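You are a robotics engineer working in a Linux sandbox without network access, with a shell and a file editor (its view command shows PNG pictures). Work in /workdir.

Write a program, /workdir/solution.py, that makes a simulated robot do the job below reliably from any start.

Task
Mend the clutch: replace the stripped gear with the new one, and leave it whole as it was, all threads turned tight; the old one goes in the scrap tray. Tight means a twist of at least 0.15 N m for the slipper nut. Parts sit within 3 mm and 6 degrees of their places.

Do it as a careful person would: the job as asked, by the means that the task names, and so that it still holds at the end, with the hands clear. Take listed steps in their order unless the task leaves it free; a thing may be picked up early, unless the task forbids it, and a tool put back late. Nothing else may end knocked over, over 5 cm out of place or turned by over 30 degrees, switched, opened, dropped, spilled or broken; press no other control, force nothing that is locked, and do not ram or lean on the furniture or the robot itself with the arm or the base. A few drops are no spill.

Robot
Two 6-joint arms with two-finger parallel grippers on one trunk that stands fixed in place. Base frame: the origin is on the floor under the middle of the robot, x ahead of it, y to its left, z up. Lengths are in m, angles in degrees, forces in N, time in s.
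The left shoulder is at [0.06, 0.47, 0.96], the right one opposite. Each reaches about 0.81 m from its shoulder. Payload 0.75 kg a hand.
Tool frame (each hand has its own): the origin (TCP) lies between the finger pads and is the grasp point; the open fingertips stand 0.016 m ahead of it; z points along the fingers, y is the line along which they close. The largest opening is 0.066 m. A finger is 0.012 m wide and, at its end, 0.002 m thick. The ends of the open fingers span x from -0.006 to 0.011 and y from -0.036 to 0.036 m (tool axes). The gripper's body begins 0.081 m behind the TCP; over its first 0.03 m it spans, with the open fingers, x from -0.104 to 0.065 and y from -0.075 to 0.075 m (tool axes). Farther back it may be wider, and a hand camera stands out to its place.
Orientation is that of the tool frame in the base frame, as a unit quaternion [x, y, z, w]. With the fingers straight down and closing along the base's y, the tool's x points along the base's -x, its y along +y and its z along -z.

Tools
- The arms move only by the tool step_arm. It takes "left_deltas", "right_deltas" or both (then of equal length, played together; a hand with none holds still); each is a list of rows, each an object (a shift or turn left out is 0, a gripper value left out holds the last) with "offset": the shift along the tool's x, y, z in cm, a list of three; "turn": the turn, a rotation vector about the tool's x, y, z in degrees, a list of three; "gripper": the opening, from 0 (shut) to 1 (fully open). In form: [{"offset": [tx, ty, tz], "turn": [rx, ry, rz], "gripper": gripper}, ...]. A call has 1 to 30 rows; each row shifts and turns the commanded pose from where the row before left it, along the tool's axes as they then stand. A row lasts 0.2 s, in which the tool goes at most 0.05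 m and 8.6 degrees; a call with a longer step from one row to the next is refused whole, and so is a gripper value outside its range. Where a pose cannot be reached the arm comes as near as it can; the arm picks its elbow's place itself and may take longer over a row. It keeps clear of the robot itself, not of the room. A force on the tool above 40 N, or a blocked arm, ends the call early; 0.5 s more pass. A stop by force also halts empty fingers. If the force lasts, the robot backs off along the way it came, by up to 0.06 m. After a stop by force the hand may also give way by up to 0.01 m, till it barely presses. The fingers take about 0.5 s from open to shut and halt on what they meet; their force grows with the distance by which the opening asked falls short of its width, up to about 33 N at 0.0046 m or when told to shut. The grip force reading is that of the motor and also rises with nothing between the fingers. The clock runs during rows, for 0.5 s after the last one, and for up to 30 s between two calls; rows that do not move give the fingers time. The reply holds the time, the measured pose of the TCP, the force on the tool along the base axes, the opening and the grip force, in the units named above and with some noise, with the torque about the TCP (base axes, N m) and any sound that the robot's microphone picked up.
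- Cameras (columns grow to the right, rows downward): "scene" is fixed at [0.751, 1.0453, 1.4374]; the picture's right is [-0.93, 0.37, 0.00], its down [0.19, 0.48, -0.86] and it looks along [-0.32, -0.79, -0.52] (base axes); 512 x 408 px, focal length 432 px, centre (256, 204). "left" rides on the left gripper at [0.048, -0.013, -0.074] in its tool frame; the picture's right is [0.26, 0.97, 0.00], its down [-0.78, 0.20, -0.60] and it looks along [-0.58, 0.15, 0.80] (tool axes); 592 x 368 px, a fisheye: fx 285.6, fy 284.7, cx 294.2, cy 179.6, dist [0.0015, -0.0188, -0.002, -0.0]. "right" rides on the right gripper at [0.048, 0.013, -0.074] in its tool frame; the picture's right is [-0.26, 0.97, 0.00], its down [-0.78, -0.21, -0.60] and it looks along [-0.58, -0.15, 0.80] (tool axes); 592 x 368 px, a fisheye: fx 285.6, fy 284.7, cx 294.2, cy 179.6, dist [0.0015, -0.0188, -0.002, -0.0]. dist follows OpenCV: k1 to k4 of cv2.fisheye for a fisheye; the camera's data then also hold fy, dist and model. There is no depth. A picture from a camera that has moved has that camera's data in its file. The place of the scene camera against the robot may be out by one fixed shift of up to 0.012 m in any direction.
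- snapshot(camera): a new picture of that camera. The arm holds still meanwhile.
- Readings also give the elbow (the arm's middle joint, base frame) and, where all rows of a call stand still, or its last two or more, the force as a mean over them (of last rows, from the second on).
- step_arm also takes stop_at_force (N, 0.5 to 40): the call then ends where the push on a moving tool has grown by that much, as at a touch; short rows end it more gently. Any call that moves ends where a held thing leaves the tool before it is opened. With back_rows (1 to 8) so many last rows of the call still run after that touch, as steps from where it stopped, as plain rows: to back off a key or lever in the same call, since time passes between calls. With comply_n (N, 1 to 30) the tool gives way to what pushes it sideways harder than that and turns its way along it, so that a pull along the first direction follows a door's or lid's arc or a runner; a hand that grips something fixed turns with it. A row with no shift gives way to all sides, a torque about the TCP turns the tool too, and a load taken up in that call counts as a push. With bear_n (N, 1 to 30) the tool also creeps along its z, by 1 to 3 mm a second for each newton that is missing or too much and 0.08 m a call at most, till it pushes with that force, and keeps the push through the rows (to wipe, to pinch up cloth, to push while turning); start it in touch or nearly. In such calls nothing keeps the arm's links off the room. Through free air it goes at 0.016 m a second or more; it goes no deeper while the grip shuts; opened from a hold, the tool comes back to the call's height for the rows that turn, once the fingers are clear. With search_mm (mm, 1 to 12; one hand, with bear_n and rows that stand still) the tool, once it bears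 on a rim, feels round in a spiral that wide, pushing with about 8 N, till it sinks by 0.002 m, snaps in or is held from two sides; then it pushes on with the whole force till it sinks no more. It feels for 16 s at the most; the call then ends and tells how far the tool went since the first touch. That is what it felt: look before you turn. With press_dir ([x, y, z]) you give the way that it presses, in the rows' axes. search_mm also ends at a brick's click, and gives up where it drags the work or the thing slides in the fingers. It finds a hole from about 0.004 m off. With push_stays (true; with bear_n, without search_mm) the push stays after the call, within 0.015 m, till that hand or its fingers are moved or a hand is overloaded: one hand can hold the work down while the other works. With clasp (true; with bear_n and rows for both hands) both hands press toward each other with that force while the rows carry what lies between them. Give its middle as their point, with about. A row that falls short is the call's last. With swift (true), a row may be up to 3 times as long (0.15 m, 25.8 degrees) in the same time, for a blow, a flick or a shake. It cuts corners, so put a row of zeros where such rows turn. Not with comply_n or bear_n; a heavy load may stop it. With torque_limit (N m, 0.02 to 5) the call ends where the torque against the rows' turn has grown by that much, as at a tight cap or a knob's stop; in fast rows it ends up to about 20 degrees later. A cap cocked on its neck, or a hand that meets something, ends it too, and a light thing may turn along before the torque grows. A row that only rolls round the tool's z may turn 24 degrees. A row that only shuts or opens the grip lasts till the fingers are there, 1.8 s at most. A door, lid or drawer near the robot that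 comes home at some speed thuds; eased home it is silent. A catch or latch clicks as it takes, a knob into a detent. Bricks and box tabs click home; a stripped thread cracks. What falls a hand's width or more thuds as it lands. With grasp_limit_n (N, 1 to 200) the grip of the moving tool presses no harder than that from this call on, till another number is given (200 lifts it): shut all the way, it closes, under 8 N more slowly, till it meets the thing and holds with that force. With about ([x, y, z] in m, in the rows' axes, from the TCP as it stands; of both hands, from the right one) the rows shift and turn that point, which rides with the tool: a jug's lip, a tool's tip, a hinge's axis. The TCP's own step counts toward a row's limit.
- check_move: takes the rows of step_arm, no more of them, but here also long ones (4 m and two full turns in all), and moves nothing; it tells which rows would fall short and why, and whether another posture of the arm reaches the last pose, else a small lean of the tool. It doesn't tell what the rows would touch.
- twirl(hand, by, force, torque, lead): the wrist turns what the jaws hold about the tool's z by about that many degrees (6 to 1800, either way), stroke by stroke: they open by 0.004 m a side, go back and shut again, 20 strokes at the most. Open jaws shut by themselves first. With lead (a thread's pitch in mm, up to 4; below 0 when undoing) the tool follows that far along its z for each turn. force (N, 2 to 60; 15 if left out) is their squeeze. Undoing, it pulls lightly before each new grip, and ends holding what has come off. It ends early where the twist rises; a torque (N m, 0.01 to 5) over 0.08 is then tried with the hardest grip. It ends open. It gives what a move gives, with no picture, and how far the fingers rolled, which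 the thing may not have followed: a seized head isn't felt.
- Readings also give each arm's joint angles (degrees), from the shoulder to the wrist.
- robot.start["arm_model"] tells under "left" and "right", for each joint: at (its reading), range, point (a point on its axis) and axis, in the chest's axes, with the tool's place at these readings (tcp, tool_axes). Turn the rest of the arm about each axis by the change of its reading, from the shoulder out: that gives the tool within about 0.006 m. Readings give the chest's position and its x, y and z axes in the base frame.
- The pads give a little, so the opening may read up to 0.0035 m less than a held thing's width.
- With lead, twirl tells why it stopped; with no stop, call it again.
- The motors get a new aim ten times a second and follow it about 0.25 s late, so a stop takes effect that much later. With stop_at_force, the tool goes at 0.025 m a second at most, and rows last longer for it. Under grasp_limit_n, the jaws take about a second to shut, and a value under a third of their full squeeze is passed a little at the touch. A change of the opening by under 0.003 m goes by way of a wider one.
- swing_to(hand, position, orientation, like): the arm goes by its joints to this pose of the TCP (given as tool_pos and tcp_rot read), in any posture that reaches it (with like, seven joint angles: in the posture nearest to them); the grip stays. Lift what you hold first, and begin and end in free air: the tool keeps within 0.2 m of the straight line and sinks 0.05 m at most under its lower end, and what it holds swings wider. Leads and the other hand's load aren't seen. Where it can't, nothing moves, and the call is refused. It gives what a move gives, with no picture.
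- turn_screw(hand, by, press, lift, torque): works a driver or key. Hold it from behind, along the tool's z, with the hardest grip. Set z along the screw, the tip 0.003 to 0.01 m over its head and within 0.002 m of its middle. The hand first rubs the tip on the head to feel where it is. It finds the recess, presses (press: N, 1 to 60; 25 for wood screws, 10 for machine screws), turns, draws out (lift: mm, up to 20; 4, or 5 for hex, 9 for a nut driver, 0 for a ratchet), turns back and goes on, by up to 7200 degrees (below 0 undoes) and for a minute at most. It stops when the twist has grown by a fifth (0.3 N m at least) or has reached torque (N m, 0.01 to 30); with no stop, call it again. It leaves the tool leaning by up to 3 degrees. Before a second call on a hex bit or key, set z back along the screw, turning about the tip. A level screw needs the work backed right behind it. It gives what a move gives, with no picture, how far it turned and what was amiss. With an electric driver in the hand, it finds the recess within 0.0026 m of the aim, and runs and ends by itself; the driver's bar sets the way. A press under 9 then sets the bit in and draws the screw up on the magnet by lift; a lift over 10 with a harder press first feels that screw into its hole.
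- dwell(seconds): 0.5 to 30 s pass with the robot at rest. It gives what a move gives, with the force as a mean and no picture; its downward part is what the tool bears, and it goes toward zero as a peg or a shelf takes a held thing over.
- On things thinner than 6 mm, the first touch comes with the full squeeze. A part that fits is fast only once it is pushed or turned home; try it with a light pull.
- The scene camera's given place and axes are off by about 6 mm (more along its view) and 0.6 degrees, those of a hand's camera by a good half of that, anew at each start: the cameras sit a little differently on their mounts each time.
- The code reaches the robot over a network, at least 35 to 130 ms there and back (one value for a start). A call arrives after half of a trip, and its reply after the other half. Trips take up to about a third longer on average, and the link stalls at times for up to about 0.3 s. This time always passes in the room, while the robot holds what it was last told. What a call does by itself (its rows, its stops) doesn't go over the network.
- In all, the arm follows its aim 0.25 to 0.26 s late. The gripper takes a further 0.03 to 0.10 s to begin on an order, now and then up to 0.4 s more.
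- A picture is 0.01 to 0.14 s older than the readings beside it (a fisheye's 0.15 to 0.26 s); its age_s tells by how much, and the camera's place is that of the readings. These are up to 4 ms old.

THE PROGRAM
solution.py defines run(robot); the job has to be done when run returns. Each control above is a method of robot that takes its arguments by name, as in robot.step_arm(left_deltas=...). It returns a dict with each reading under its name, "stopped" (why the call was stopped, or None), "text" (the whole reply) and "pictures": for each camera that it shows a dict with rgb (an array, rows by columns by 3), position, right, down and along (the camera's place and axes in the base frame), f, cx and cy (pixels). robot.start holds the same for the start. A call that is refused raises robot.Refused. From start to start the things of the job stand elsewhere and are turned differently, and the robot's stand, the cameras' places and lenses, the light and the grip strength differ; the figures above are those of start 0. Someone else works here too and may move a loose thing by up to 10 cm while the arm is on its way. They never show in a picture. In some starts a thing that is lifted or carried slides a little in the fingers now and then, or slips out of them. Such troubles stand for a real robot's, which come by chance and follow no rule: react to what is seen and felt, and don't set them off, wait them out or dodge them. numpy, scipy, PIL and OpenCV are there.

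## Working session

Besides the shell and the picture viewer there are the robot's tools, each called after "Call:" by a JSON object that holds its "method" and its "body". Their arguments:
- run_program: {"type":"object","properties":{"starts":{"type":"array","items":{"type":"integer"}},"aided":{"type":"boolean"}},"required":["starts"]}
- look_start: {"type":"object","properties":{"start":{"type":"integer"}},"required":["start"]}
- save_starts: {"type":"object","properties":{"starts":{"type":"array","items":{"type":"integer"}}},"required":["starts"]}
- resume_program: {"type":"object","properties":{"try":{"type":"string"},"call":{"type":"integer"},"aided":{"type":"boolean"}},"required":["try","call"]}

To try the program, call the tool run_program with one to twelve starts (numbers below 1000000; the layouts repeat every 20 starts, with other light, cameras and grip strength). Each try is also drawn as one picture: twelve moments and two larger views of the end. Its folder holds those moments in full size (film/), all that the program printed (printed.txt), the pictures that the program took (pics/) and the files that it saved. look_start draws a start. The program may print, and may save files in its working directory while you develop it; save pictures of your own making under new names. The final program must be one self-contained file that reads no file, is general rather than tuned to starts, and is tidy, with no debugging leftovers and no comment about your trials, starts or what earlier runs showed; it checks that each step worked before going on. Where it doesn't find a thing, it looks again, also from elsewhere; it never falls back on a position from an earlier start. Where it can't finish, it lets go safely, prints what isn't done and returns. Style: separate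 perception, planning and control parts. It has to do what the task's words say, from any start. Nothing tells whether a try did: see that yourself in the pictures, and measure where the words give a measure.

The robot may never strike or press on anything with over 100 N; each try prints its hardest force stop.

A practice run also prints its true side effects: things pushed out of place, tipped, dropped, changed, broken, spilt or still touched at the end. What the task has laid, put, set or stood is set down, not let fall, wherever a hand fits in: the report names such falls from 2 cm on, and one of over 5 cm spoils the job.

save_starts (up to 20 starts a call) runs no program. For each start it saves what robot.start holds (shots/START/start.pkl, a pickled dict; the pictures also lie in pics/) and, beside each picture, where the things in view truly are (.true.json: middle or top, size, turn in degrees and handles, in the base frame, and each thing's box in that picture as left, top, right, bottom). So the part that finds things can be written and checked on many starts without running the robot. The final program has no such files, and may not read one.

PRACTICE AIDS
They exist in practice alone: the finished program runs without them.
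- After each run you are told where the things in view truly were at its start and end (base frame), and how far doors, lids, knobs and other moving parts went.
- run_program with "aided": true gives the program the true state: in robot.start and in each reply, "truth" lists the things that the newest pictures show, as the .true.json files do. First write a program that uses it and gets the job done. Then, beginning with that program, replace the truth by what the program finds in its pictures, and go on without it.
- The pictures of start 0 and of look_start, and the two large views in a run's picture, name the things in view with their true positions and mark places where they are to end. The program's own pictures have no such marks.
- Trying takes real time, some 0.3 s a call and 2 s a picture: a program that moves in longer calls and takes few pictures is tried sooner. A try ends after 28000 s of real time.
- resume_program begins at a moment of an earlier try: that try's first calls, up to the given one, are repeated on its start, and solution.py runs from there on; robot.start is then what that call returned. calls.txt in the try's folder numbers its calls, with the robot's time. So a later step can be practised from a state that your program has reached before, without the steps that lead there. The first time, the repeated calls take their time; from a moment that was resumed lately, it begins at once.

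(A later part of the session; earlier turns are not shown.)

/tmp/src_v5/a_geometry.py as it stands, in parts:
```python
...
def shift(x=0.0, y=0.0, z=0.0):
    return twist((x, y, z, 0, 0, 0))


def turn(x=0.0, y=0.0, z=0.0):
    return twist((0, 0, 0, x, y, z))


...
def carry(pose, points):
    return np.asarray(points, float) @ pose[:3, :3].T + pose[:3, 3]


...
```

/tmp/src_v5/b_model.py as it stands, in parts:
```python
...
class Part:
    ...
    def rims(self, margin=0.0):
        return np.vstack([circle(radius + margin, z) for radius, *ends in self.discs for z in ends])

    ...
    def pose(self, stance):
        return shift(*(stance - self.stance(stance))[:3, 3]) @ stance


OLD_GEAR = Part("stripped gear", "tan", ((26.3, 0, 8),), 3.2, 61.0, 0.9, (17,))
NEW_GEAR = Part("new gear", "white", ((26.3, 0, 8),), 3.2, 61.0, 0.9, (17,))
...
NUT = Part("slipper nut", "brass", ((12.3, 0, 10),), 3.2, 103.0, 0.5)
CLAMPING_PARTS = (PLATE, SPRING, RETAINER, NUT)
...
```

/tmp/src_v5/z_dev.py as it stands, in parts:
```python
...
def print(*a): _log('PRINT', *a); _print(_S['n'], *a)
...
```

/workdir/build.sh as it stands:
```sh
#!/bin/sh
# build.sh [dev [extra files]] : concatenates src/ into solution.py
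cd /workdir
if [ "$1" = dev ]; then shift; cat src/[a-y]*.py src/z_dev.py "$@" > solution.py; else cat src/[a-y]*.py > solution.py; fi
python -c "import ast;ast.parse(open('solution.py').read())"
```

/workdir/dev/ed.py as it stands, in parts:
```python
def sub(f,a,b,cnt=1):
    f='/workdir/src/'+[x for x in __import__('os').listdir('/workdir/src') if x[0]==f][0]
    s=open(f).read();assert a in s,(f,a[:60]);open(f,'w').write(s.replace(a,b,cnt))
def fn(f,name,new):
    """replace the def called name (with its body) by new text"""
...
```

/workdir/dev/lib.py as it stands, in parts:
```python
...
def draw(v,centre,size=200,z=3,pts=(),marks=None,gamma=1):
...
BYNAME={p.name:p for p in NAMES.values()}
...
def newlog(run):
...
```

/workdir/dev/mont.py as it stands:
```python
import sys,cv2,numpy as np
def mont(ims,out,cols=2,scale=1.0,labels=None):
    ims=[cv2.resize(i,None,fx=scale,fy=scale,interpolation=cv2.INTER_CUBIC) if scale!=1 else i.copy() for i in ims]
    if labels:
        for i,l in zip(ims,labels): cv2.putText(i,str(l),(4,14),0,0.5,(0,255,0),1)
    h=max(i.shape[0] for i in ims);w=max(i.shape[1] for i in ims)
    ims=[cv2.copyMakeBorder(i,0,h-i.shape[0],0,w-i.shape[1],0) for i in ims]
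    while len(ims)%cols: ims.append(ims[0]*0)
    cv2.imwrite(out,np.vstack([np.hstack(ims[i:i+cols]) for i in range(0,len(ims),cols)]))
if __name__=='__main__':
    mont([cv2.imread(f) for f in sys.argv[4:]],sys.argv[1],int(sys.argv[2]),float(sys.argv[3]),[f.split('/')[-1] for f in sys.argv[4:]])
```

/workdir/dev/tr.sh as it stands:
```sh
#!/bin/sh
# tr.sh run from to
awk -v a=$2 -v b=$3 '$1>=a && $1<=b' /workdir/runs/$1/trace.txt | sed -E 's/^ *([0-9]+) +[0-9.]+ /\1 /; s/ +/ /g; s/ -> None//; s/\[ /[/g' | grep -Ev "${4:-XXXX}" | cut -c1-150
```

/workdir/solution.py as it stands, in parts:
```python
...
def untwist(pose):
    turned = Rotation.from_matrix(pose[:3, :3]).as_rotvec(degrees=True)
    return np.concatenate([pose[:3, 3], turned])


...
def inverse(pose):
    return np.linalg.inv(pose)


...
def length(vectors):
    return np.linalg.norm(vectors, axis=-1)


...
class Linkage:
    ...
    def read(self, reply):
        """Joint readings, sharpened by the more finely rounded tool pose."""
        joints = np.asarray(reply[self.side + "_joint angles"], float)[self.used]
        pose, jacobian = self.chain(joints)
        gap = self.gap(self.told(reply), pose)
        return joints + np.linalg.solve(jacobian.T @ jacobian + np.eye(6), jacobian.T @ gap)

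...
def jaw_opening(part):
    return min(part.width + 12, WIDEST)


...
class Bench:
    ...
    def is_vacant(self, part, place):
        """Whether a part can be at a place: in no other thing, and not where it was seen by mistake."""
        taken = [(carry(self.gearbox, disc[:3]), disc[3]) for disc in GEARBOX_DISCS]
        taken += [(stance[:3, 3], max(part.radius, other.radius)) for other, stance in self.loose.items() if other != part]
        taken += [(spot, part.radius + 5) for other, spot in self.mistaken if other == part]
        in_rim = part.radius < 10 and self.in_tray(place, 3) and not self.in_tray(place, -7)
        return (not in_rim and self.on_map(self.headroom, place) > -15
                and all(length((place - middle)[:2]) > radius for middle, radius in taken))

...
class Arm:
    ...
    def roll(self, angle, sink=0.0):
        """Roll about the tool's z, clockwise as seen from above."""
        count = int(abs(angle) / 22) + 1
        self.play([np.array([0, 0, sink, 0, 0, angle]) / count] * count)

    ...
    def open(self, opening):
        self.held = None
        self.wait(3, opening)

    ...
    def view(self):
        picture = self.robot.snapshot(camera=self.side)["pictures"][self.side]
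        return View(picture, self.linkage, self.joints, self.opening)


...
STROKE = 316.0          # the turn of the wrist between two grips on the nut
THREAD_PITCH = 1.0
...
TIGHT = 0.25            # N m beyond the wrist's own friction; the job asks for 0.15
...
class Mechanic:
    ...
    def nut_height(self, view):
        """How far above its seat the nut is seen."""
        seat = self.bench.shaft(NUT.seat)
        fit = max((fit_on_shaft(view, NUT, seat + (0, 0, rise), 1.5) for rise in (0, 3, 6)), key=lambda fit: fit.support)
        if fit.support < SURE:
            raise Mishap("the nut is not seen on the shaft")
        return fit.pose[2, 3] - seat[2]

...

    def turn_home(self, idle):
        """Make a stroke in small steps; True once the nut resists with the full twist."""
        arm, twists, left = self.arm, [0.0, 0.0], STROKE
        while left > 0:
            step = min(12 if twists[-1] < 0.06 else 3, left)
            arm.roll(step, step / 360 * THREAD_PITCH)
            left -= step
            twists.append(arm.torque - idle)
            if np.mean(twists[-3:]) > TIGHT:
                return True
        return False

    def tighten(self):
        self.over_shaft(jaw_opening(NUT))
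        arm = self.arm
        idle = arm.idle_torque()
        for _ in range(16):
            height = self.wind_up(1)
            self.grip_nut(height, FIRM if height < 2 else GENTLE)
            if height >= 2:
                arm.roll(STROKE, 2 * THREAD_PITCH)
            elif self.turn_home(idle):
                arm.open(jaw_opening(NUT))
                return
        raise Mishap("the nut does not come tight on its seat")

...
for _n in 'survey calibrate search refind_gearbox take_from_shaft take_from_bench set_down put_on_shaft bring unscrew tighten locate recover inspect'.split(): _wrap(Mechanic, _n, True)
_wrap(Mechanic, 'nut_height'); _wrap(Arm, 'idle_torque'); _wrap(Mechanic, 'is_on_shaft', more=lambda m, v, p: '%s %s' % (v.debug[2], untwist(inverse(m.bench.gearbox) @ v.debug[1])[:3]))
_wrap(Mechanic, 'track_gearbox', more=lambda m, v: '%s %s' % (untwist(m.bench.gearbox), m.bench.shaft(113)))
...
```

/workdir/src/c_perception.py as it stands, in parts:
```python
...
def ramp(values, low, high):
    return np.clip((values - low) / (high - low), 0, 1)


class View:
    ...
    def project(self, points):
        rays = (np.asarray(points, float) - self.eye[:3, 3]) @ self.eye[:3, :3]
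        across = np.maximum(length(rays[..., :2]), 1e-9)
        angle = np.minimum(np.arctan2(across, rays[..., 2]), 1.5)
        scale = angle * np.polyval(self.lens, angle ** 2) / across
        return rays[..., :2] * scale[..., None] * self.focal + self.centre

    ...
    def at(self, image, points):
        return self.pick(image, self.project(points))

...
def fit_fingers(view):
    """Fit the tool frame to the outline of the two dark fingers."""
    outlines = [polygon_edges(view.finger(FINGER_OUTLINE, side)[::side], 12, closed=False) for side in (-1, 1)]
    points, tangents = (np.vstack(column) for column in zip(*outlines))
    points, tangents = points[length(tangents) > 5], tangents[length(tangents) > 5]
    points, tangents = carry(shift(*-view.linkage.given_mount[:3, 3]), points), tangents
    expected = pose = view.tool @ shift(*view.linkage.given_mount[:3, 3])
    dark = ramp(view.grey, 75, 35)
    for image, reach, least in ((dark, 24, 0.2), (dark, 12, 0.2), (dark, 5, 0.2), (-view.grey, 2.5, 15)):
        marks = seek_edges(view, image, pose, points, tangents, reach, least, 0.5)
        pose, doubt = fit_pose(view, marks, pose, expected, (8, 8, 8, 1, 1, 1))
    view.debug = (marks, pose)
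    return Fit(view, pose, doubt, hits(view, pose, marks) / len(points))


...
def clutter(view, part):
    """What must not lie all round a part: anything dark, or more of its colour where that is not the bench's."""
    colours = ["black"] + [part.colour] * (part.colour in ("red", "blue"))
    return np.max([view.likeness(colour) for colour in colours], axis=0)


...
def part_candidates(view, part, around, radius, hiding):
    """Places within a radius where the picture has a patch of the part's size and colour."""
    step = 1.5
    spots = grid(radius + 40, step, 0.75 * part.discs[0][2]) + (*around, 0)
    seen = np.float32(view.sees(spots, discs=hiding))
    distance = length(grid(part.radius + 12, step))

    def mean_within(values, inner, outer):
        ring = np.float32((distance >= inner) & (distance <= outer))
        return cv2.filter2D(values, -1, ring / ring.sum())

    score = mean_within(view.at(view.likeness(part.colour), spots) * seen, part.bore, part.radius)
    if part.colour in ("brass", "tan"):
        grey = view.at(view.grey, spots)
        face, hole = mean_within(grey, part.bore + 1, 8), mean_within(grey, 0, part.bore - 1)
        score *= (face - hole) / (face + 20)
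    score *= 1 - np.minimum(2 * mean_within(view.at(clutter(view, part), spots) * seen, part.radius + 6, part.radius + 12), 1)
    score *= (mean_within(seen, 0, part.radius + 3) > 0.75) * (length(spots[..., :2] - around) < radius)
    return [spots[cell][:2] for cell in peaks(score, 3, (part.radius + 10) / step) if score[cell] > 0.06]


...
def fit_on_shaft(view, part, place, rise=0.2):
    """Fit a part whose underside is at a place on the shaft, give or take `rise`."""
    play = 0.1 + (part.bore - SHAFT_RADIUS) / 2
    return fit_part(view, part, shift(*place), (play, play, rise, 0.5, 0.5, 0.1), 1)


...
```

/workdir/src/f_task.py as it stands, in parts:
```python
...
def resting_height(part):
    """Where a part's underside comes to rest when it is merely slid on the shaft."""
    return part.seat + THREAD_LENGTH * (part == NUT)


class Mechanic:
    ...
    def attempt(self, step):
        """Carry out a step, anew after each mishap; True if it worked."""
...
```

```bash
cd /workdir && cat > dev/t_neg.py <<'E'
import sys;sys.path.insert(0,'/workdir/dev')
from lib import *
from multiprocessing import Pool
def one(run):
    try: L=newlog(run)
    except Exception: return []
    o=[]
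    for i,r in enumerate(L['views']):
        if r['held'] or not r['where'].endswith(('take_from_shaft','put_on_shaft')): continue
        n=len(r['stack'])+r['where'].endswith('put_on_shaft')
        first=NEW_GEAR if r['where'].endswith('put_on_shaft') else OLD_GEAR
        order=[first,*CLAMPING_PARTS];v=L['view'](i)
        G=L['views'][min(i+1,len(L['views'])-1)]['gearbox']
        f=lambda p:fit_on_shaft(v,p,carry(G,(0,0,resting_height(p)))).support
        o.append((order[n-1].name,1,f(order[n-1]),run,i))
        if n<5: o.append((order[n].name,0,f(order[n]),run,i))
    return o
with Pool(2) as P: R=sum(P.map(one,[os.path.basename(d) for d in sorted(glob.glob('/workdir/runs/02*_*'))],1),[])
for name in BYNAME:
    for k in (1,0):
        s=[r[2] for r in R if r[0]==name and r[1]==k]
        if s: print(name,'present' if k else 'absent',len(s),np.percentile(s,[0,5,50,95,100]))
E
python3 dev/t_neg.py
for r in runs/023_*; do echo $(basename $r) idle $(grep idle_torque $r/trace.txt | awk '{print $6}') $(grep -E "roll left" $r/trace.txt | tail -9 | grep -oE "T=[-0-9.]+|q6=[-0-9.]+" | sed 's/T=//; s/q6=/@/' | paste -d '' - -); done
cat > dev/x_moved.py <<'E'

def _experiment(m):
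    steps = list(m.steps())
    for k, (name, step) in enumerate(steps):
        if k == 2: m.bench.gearbox = shift(40, 70) @ m.bench.gearbox @ turn(z=15); print('gearbox belief moved')
        if k == 7: m.bench.tray = shift(-20, 80) @ m.bench.tray; print('tray belief moved')
        if k == 9: m.bench.gearbox = shift(-30, -60) @ m.bench.gearbox @ turn(z=-10); print('gearbox belief moved')
        if k == 11: m.bench.gearbox = shift(6, 8) @ m.bench.gearbox; print('gearbox belief moved')
        if not m.attempt(step): print('FAILED', name); break
    m.attempt(m.arm.rest)
E
./build.sh dev dev/x_moved.py
```

```text
stripped gear present 42 [0.78 0.79 0.82 0.84 0.84]
new gear present 39 [0.81 0.83 0.86 0.89 0.89]
pressure plate present 80 [0.78 0.79 0.82 0.84 0.84]
pressure plate absent 81 [0. 0. 0. 0. 0.]
spring present 80 [0.79 0.82 0.86 0.88 0.89]
spring absent 80 [0.   0.   0.   0.05 0.07]
spring retainer present 80 [0.76 0.79 0.88 0.91 0.92]
spring retainer absent 80 [0.   0.   0.21 0.34 0.4 ]
slipper nut present 82 [0.51 0.89 0.93 0.95 0.95]
slipper nut absent 80 [0.43 0.44 0.53 0.6  0.64]
023_start110 idle 0.08 0.20@-114.4 0.22@-117.5 0.26@-120.3 0.23@-123.3 0.25@-126.3 0.29@-129.4 0.33@-132.5 0.37@-135.2 0.39@-138.1
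023_start129 idle 0.06 0.19@140.1 0.18@137.2 0.11@134.0 0.23@122.6 0.23@119.4 0.29@116.3 0.30@113.6 0.30@110.4 0.35@107.6
023_start135 idle 0.08 0.26@134.9 0.26@131.9 0.26@129.0 0.14@125.7 0.20@122.8 0.27@119.8 0.33@116.8 0.33@113.9 0.36@111.3
023_start139 idle 0.08 0.22@-106.2 0.28@-109.3 0.22@-112.3 0.28@-115.4 0.19@-118.5 0.08@-121.5 0.31@-132.9 0.38@-136.1 0.36@-139.0
023_start148 idle 0.06 0.17@-127.5 0.20@-130.3 0.26@-133.0 0.23@-136.4 0.24@-139.3 0.27@-142.3 0.28@-145.1 0.31@-148.3 0.37@-151.3
023_start161 idle 0.09 0.15@-120.7 0.21@-123.6 0.21@-126.7 0.26@-129.7 0.23@-132.9 0.31@-135.8 0.29@-138.7 0.36@-141.7 0.40@-144.6
023_start81 idle 0.08 0.26@140.9 0.34@137.9 0.30@135.0 0.23@131.7 0.19@128.5 0.10@125.7 0.37@114.0 0.42@110.8 0.45@108.0
023_start99 idle 0.08 0.23@-106.3 0.25@-109.4 0.25@-112.7 0.29@-115.3 0.25@-118.5 -0.04@-122.1 0.32@-133.4 0.34@-136.5 0.38@-139.3
```

Call:
{"method": "run_program", "body": {"starts": [132,146], "aided": true}}

```text
start 132: the program ran to its end; ended at 967 s after 799 calls; force stops 0; side effects: none; picture: runs/024_start132/film.png
truly, at the start (base frame, m): new gear middle [0.473, 0.047, 0.854], turned 86.0 degrees; pressure plate middle [0.368, 0.16, 0.925], turned -90.0 degrees; slipper spring middle [0.368, 0.16, 0.938], turned -90.0 degrees; spring retainer middle [0.368, 0.16, 0.949], turned -90.0 degrees; slipper nut middle [0.368, 0.16, 0.958], turned -90.0 degrees; stripped gear middle [0.368, 0.16, 0.915], turned -90.0 degrees; scrap tray top [0.351, -0.029, 0.854], turned -62.0 degrees; scrap tray middle [0.351, -0.029, 0.86], turned -62.0 degrees; gearbox middle [0.378, 0.16, 0.906], turned -90.0 degrees; steering wheel middle [0.566, 0.306, 1.002], turned to 0.0 degrees (shut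 0.0, open 35.0); steering trim knob middle [0.607, 0.318, 1.043], turned to -0.0 degrees (shut -90.0, open 90.0); transmitter power switch middle [0.607, 0.367, 1.042], slid to 0.0 (shut 0.0, open 0.008); truing lever middle [0.626, 0.053, 1.005], turned to -0.0 degrees (shut 0.0, open 28.0); clutch leaflet middle [0.375, 0.593, 0.983], turned -91.0 degrees; radio transmitter middle [0.61, 0.332, 0.966], turned -90.0 degrees; throttle trigger middle [0.61, 0.359, 0.951], turned to -0.0 degrees (shut 0.0, open 24.0)
truly, at the end (base frame, m): new gear middle [0.368, 0.16, 0.915], turned 137.0 degrees; pressure plate middle [0.368, 0.16, 0.925], turned -56.0 degrees; slipper spring middle [0.367, 0.16, 0.938], turned -78.0 degrees; slipper nut middle [0.368, 0.16, 0.958], turned -124.0 degrees; stripped gear middle [0.351, -0.03, 0.858], turned -21.0 degrees; scrap tray top [0.351, -0.029, 0.854], turned -62.0 degrees; steering wheel middle [0.566, 0.306, 1.002], turned to 0.0 degrees (shut 0.0, open 35.0); clutch leaflet middle [0.375, 0.593, 0.983], turned -91.0 degrees; transmitter power switch middle [0.607, 0.367, 1.042], slid to 0.0 (shut 0.0, open 0.008); steering trim knob middle [0.607, 0.318, 1.043], turned to -0.0 degrees (shut -90.0, open 90.0); gearbox middle [0.378, 0.16, 0.906], turned -90.0 degrees; throttle trigger middle [0.61, 0.359, 0.951], turned to -0.0 degrees (shut 0.0, open 24.0); radio transmitter middle [0.61, 0.332, 0.966], turned -90.0 degrees
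truly, parts that move: steering wheel turns from 0 (shut) to 35 (open) degrees: 0 at the start, 0 to 0 on the way, 0 at the end; steering trim knob turns from -90 (shut) to 90 (open) degrees: -0 at the start, -0 to -0 on the way, -0 at the end; transmitter power switch slides from 0 (shut) to 8 (open) mm: 0 at the start, 0 to 0 on the way, 0 at the end; truing lever turns from 0 (shut) to 28 (open) degrees: -0 at the start, -0 to -0 on the way, -0 at the end; throttle trigger turns from 0 (shut) to 24 (open) degrees: -0 at the start, -0 to -0 on the way, -0 at the end; truer switch slides from 0 (shut) to 12 (open) mm: 0 at the start, 0 to 0 on the way, 0 at the end; truer arbor turns from 0 (shut) to 360 (open) degrees: -0 at the start, -0 to -0 on the way, -0 at the end
67 gearbox belief moved
292 tray belief moved
407 gearbox belief moved
540 gearbox belief moved

start 146: the program ran to its end; ended at 831 s after 591 calls; force stops 0; side effects: none; picture: runs/024_start146/film.png
truly, at the start (base frame, m): new gear middle [0.333, 0.019, 0.854], turned 29.0 degrees; pressure plate middle [0.318, 0.16, 0.925], turned -90.0 degrees; slipper spring middle [0.318, 0.16, 0.938], turned -90.0 degrees; spring retainer middle [0.318, 0.16, 0.949], turned -90.0 degrees; slipper nut middle [0.318, 0.16, 0.958], turned -90.0 degrees; stripped gear middle [0.318, 0.16, 0.915], turned -90.0 degrees; scrap tray top [0.409, -0.101, 0.854], turned -75.0 degrees; gearbox middle [0.328, 0.16, 0.906], turned -90.0 degrees; steering wheel middle [0.516, 0.306, 1.002], turned to 0.0 degrees (shut 0.0, open 35.0); scrap tray middle [0.409, -0.101, 0.86], turned -75.0 degrees; steering trim knob middle [0.557, 0.318, 1.043], turned to -0.0 degrees (shut -90.0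, open 90.0); truing lever middle [0.576, 0.053, 1.005], turned to -0.0 degrees (shut 0.0, open 28.0); transmitter power switch middle [0.557, 0.367, 1.042], slid to 0.0 (shut 0.0, open 0.008); radio transmitter middle [0.56, 0.332, 0.966], turned -90.0 degrees; yellow-ringed spare front wheel middle [0.51, 0.2, 0.867], turned -90.0 degrees; truer arbor middle [0.583, 0.03, 0.92], turned to -0.0 degrees (shut 0.0, open 360.0)
truly, at the end (base frame, m): new gear middle [0.318, 0.16, 0.915], turned 81.0 degrees; pressure plate middle [0.266, 0.055, 0.856], turned -141.0 degrees; slipper spring middle [0.238, 0.188, 0.857], turned -142.0 degrees; spring retainer middle [0.433, 0.151, 0.854], turned -154.0 degrees; slipper nut middle [0.419, 0.227, 0.855], turned -66.0 degrees; stripped gear middle [0.41, -0.104, 0.858], turned -118.0 degrees; scrap tray top [0.409, -0.101, 0.854], turned -75.0 degrees; steering wheel middle [0.516, 0.306, 1.002], turned to 0.0 degrees (shut 0.0, open 35.0); clutch leaflet middle [0.343, 0.561, 0.983], turned -95.0 degrees; gearbox middle [0.328, 0.16, 0.906], turned -90.0 degrees; radio transmitter middle [0.56, 0.332, 0.966], turned -90.0 degrees; yellow-ringed spare front wheel middle [0.51, 0.2, 0.867], turned -90.0 degrees; scrap tray middle [0.409, -0.101, 0.86], turned -75.0 degrees
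truly, parts that move: steering wheel turns from 0 (shut) to 35 (open) degrees: 0 at the start, 0 to 0 on the way, 0 at the end; steering trim knob turns from -90 (shut) to 90 (open) degrees: -0 at the start, -0 to -0 on the way, -0 at the end; truing lever turns from 0 (shut) to 28 (open) degrees: -0 at the start, -0 to -0 on the way, -0 at the end; transmitter power switch slides from 0 (shut) to 8 (open) mm: 0 at the start, 0 to 0 on the way, 0 at the end; truer arbor turns from 0 (shut) to 360 (open) degrees: -0 at the start, -0 to -0 on the way, -0 at the end; truer switch slides from 0 (shut) to 12 (open) mm: 0 at the start, 0 to 0 on the way, 0 at the end; throttle trigger turns from 0 (shut) to 24 (open) degrees: -0 at the start, -0 to -0 on the way, -0 at the end
34 gearbox belief moved
252 tray belief moved
428 gearbox belief moved
452 Setback: the pressure plate is nowhere to be seen.
484 Setback: the fingers touched -11 mm from the height of the bench.
499 Setback: the fingers touched -8 mm from the height of the bench.
519 Setback: the pressure plate is nowhere to be seen.
552 Setback: the fingers touched -8 mm from the height of the bench.
566 Setback: the fingers touched -9 mm from the height of the bench.
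577 Setback: the fingers touched -11 mm from the height of the bench.
588 Setback: the fingers touched -10 mm from the height of the bench.
588 FAILED put the pressure plate on the shaft
```

```bash
cd /workdir && cat >> dev/t_neg.py <<'E'
ims=[]
for r in sorted([r for r in R if r[0]=='slipper nut' and r[1]],key=lambda r:r[2])[:3]+sorted([r for r in R if r[0]=='slipper nut' and not r[1]],key=lambda r:-r[2])[:3]:
    L=newlog(r[3]);i=r[4];v=L['view'](i);G=L['views'][i+1]['gearbox'];f=fit_on_shaft(v,NUT,carry(G,(0,0,resting_height(NUT))));print(r,v.debug[2])
    ims.append(draw(v,v.project(f.pose[:3,3]),130,3,carry(f.pose,NUT.rims())))
mont(ims,'/tmp/m.png',3,1)
E
python3 dev/t_neg.py | tail -6; dev/tr.sh 024_start146 252 330 'settle|feel|TRUTH' | cut -c1-110 | head -30
```

```text
spring present 83 [0.36 0.81 0.86 0.88 0.89]
spring absent 83 [0.   0.   0.   0.05 0.07]
spring retainer present 83 [0.76 0.79 0.88 0.91 0.92]
spring retainer absent 83 [0.   0.   0.21 0.34 0.4 ]
slipper nut present 85 [0.51 0.89 0.93 0.95 0.95]
slipper nut absent 83 [0.43 0.44 0.53 0.61 0.66]
252 confirm pressure plate -> True [1] [270.41 60.02 0.06]
252 PRINT tray belief moved
252 > bring stripped gear in the scrap tray
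252 > take_from_shaft stripped gear in the scrap tray
257 track_gearbox v36 -> True [0] [319.77 167.8 -0.05 0. 0.02 1.66] [319.8 167.8 112.95]
257 is_on_shaft v36 stripped gear -> True [0] [0.97 0.84 0.68] [0.11 -0.14 61.01]
263 seize stripped gear left/10 [319.91 167.67 79.87] [4] [3.98 0. 18.79 -0.05 10.13 0.21] o=52.5
276 > set_down stripped gear in the scrap tray
279 held v37 [0.22 0.12 0.36 -0.19 0.95] 0.82 o=52.5
279 take_stock v37 [0] tray [416.53 -90.76 -0.01] whi(339,27) bra(417,237) bla(434,161) red(239,194) blu(270,6
282 held v38 [0.24 0.09 0.31 -0.16 0.89] 0.82 o=52.5
282 take_stock v38 [0] tray [416.53 -90.76 -0.01] whi(338,27) bra(417,237) bla(434,161) red(239,194) blu(270,6
301 confirm stripped gear -> True [1] [300.68 -46. 0.01]
301 > take_from_bench stripped gear in the scrap tray
306 confirm stripped gear -> True [1] [300.27 -44.79 -0.02]
318 seize stripped gear left/30 [297.57 -40.11 20.63] [5] [4.43 0. 18.89 0.33 29.93 -0.4 ] o=52.2
319 > set_down stripped gear in the scrap tray
323 held v41 [0.39 -0.34 -0.65 0.11 4.21] 0.79 o=51.8
323 take_stock v41 [0] tray [415.39 -91.05 -0.01] whi(338,27) bra(417,237) bla(434,161) red(239,194) blu(270,6Traceback (most recent call last):
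  File "/workdir/dev/t_neg.py", line 25, in <module>
    L=newlog(r[3]);i=r[4];v=L['view'](i);G=L['views'][i+1]['gearbox'];f=fit_on_shaft(v,NUT,carry(G,(0,0,resting_height(NUT))));print(r,v.debug[2])
                                           ~~~~~~~~~~^^^^^
IndexError: list index out of range
```

```bash
cd /workdir && sed -i "s/G=L\['views'\]\[i+1\]\['gearbox'\];f=/G=L['views'][min(i+1,len(L['views'])-1)]['gearbox'];f=/; s#runs/02\*_\*#runs/02[0-3]_*#" dev/t_neg.py && python3 dev/t_neg.py | tail -6
```

```text
('slipper nut', 1, np.float64(0.5075528132273094), '020_start70', 64) [0.57 0.32 0.72]
('slipper nut', 1, np.float64(0.8642626885507503), '021_start86', 22) [0.97 0.75 0.89]
('slipper nut', 1, np.float64(0.8836808624999151), '020_start78', 77) [1.   0.74 0.93]
('slipper nut', 0, np.float64(0.6357601018735234), '022_start117', 27) [0.63 0.49 0.82]
('slipper nut', 0, np.float64(0.6213136650069848), '022_start117', 63) [0.59 0.5  0.82]
('slipper nut', 0, np.float64(0.6097055542479064), '020_start71', 27) [0.67 0.45 0.74]
```

View /tmp/m.png

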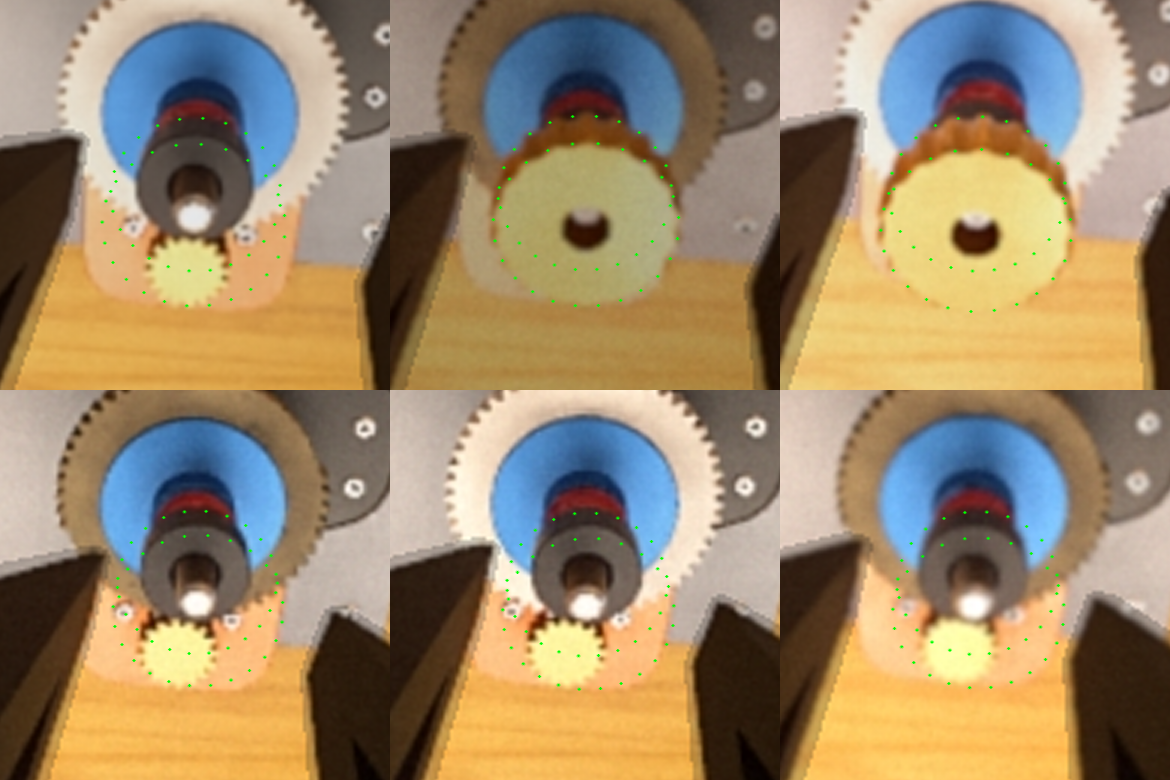

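```bash
cd /workdir && tail -4 runs/020_start70/printed.txt | cut -c1-150; grep -n "v64" runs/020_start70/trace.txt | cut -c1-170; awk 'length>120{print FILENAME": "FNR": "length}' src/[a-y]*.py; python3 -m pyflakes --version 2>&1 | tail -1
```

```text
726 Setback: the left arm stopped: stopped in row 2 (left hand): the force on the tool passed its limit at 40 N (the readings are from after the stop)
742 Setback: the left arm stopped: stopped in row 1 (left hand): the force on the tool passed its limit at 44 N (the readings are from after the stop)
817 Setback: the slipper nut is not seen on its seat.
820 Not done: put the slipper nut on the shaft; tighten the slipper nut.
258: 817  944.6       TRUTH v64 slipper nut [318. 220.   5.] tilt 180
259: 817  944.6    track_gearbox  v64 -> True [0] [365.8  108.86   0.13   0.    -0.01   0.18] [365.78 108.86 113.13]
260: 817  944.6    is_on_shaft  v64 slipper nut -> False [0] [0.48 0.31 0.7 ] [ -0.65   0.12 108.53]
src/c_perception.py: 388: 126
src/d_planning.py: 126: 123
src/f_task.py: 218: 121
python3.13: No module named pyflakes
```

```bash
cd /workdir && sed -i '/view.debug = /d' src/c_perception.py && python3 - <<'E'
import sys;sys.path.insert(0,'/workdir/dev')
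from ed import *
sub('z',""", more=lambda m, v, p: '%s %s' % (v.debug[2], untwist(inverse(m.bench.gearbox) @ v.debug[1])[:3]))""",")")
sub('c','''    score *= 1 - np.minimum(2 * mean_within(view.at(clutter(view, part), spots) * seen, part.radius + 6, part.radius + 12), 1)
''','''    crowding = mean_within(view.at(clutter(view, part), spots) * seen, part.radius + 6, part.radius + 12)
    score *= ramp(crowding, 0.5, 0)
''')
sub('c','''    points, tangents = points[length(tangents) > 5], tangents[length(tangents) > 5]
    points, tangents = carry(shift(*-view.linkage.given_mount[:3, 3]), points), tangents
    expected = pose = view.tool @ shift(*view.linkage.given_mount[:3, 3])
''','''    long, camera = length(tangents) > 5, view.linkage.given_mount[:3, 3]
    points, tangents = points[long] - camera, tangents[long]
    expected = pose = view.tool @ shift(*camera)
''')
sub('c','"""Fit the tool frame to the outline of the two dark fingers."""','"""Fit the tool frame, shifted to the camera\'s place, to the outline of the two dark fingers."""')
sub('d','''        taken += [(stance[:3, 3], max(part.radius, other.radius)) for other, stance in self.loose.items() if other != part]
''','''        taken += [(stance[:3, 3], max(part.radius, other.radius))
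                  for other, stance in self.loose.items() if other != part]
''')
sub('f','''        fit = max((fit_on_shaft(view, NUT, seat + (0, 0, rise), 1.5) for rise in (0, 3, 6)), key=lambda fit: fit.support)
''','''        fits = [fit_on_shaft(view, NUT, seat + (0, 0, rise), 1.5) for rise in (0, 3, 6)]
        fit = max(fits, key=lambda fit: fit.support)
''')
fn('f','turn_home','''
    def turn_home(self, idle):
        """Make a stroke in small steps, at most till the nut is tight; returns the twist with which it resists."""
        arm, twists, left = self.arm, [0.0, 0.0], STROKE
        while left > 0 and np.mean(twists[-3:]) < TIGHT:
            step = min(12 if twists[-1] < 0.06 else 3, left)
            arm.roll(step, step / 360 * THREAD_PITCH)
            left -= step
            twists.append(arm.torque - idle)
        return np.mean(twists[-3:])
''')
sub('f','''            elif self.turn_home(idle):
                arm.open(jaw_opening(NUT))
''','''            elif (resistance := self.turn_home(idle)) >= TIGHT:
                arm.open(jaw_opening(NUT))
                print(f"The nut is tight: it resists with {resistance:.2f} N m.")
''')
E
./build.sh; python3 - <<'E'
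import ast,re,collections
s=open('/workdir/solution.py').read();t=ast.parse(s)
names=[n.name for n in ast.walk(t) if isinstance(n,(ast.FunctionDef,ast.ClassDef))]+[x.id for n in t.body if isinstance(n,ast.Assign) for x in ast.walk(n.targets[0]) if isinstance(x,ast.Name)]+[a.asname or a.name for n in t.body if isinstance(n,(ast.Import,ast.ImportFrom)) for a in n.names]
print('unused',[n for n in set(names) if len(re.findall(r'\b'+n+r'\b',s))<2])
for f in ast.walk(t):
    if isinstance(f,ast.FunctionDef):
        st={x.id for x in ast.walk(f) if isinstance(x,ast.Name) and isinstance(x.ctx,ast.Store)}|{a.arg for a in f.args.args}
        ld={x.id for x in ast.walk(f) if isinstance(x,ast.Name) and isinstance(x.ctx,ast.Load)}
        u=st-ld-{'_','self'}
        if u: print(f.name,u)
print(len(s.splitlines()),max(map(len,s.splitlines())))
E
grep -nEi "debug|truth|pickle|open\(.*['\"]|start [0-9]|trial|earlier" solution.py; grep -n "nut_height" runs/023_start135/trace.txt | tail -9 | awk '{printf "%s ",$6}'; for r in runs/02[123]_*; do grep nut_height $r/trace.txt | tail -1 | awk '{printf "%s ",$6}'; done
```

```text
unused []
1675 120
-> -> -> -> -> -> -> -> -> 0.92 1.22 1.15 0.29 1.20 1.41 0.87 0.22 1.33 1.05 1.09 1.11 -0.29 1.31 0.10 1.50 1.14 6.53 0.88 1.30 0.28 0.51 6.51 1.40 0.56 -0.20 0.90 0.98 1.38 0.30 1.28 
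```

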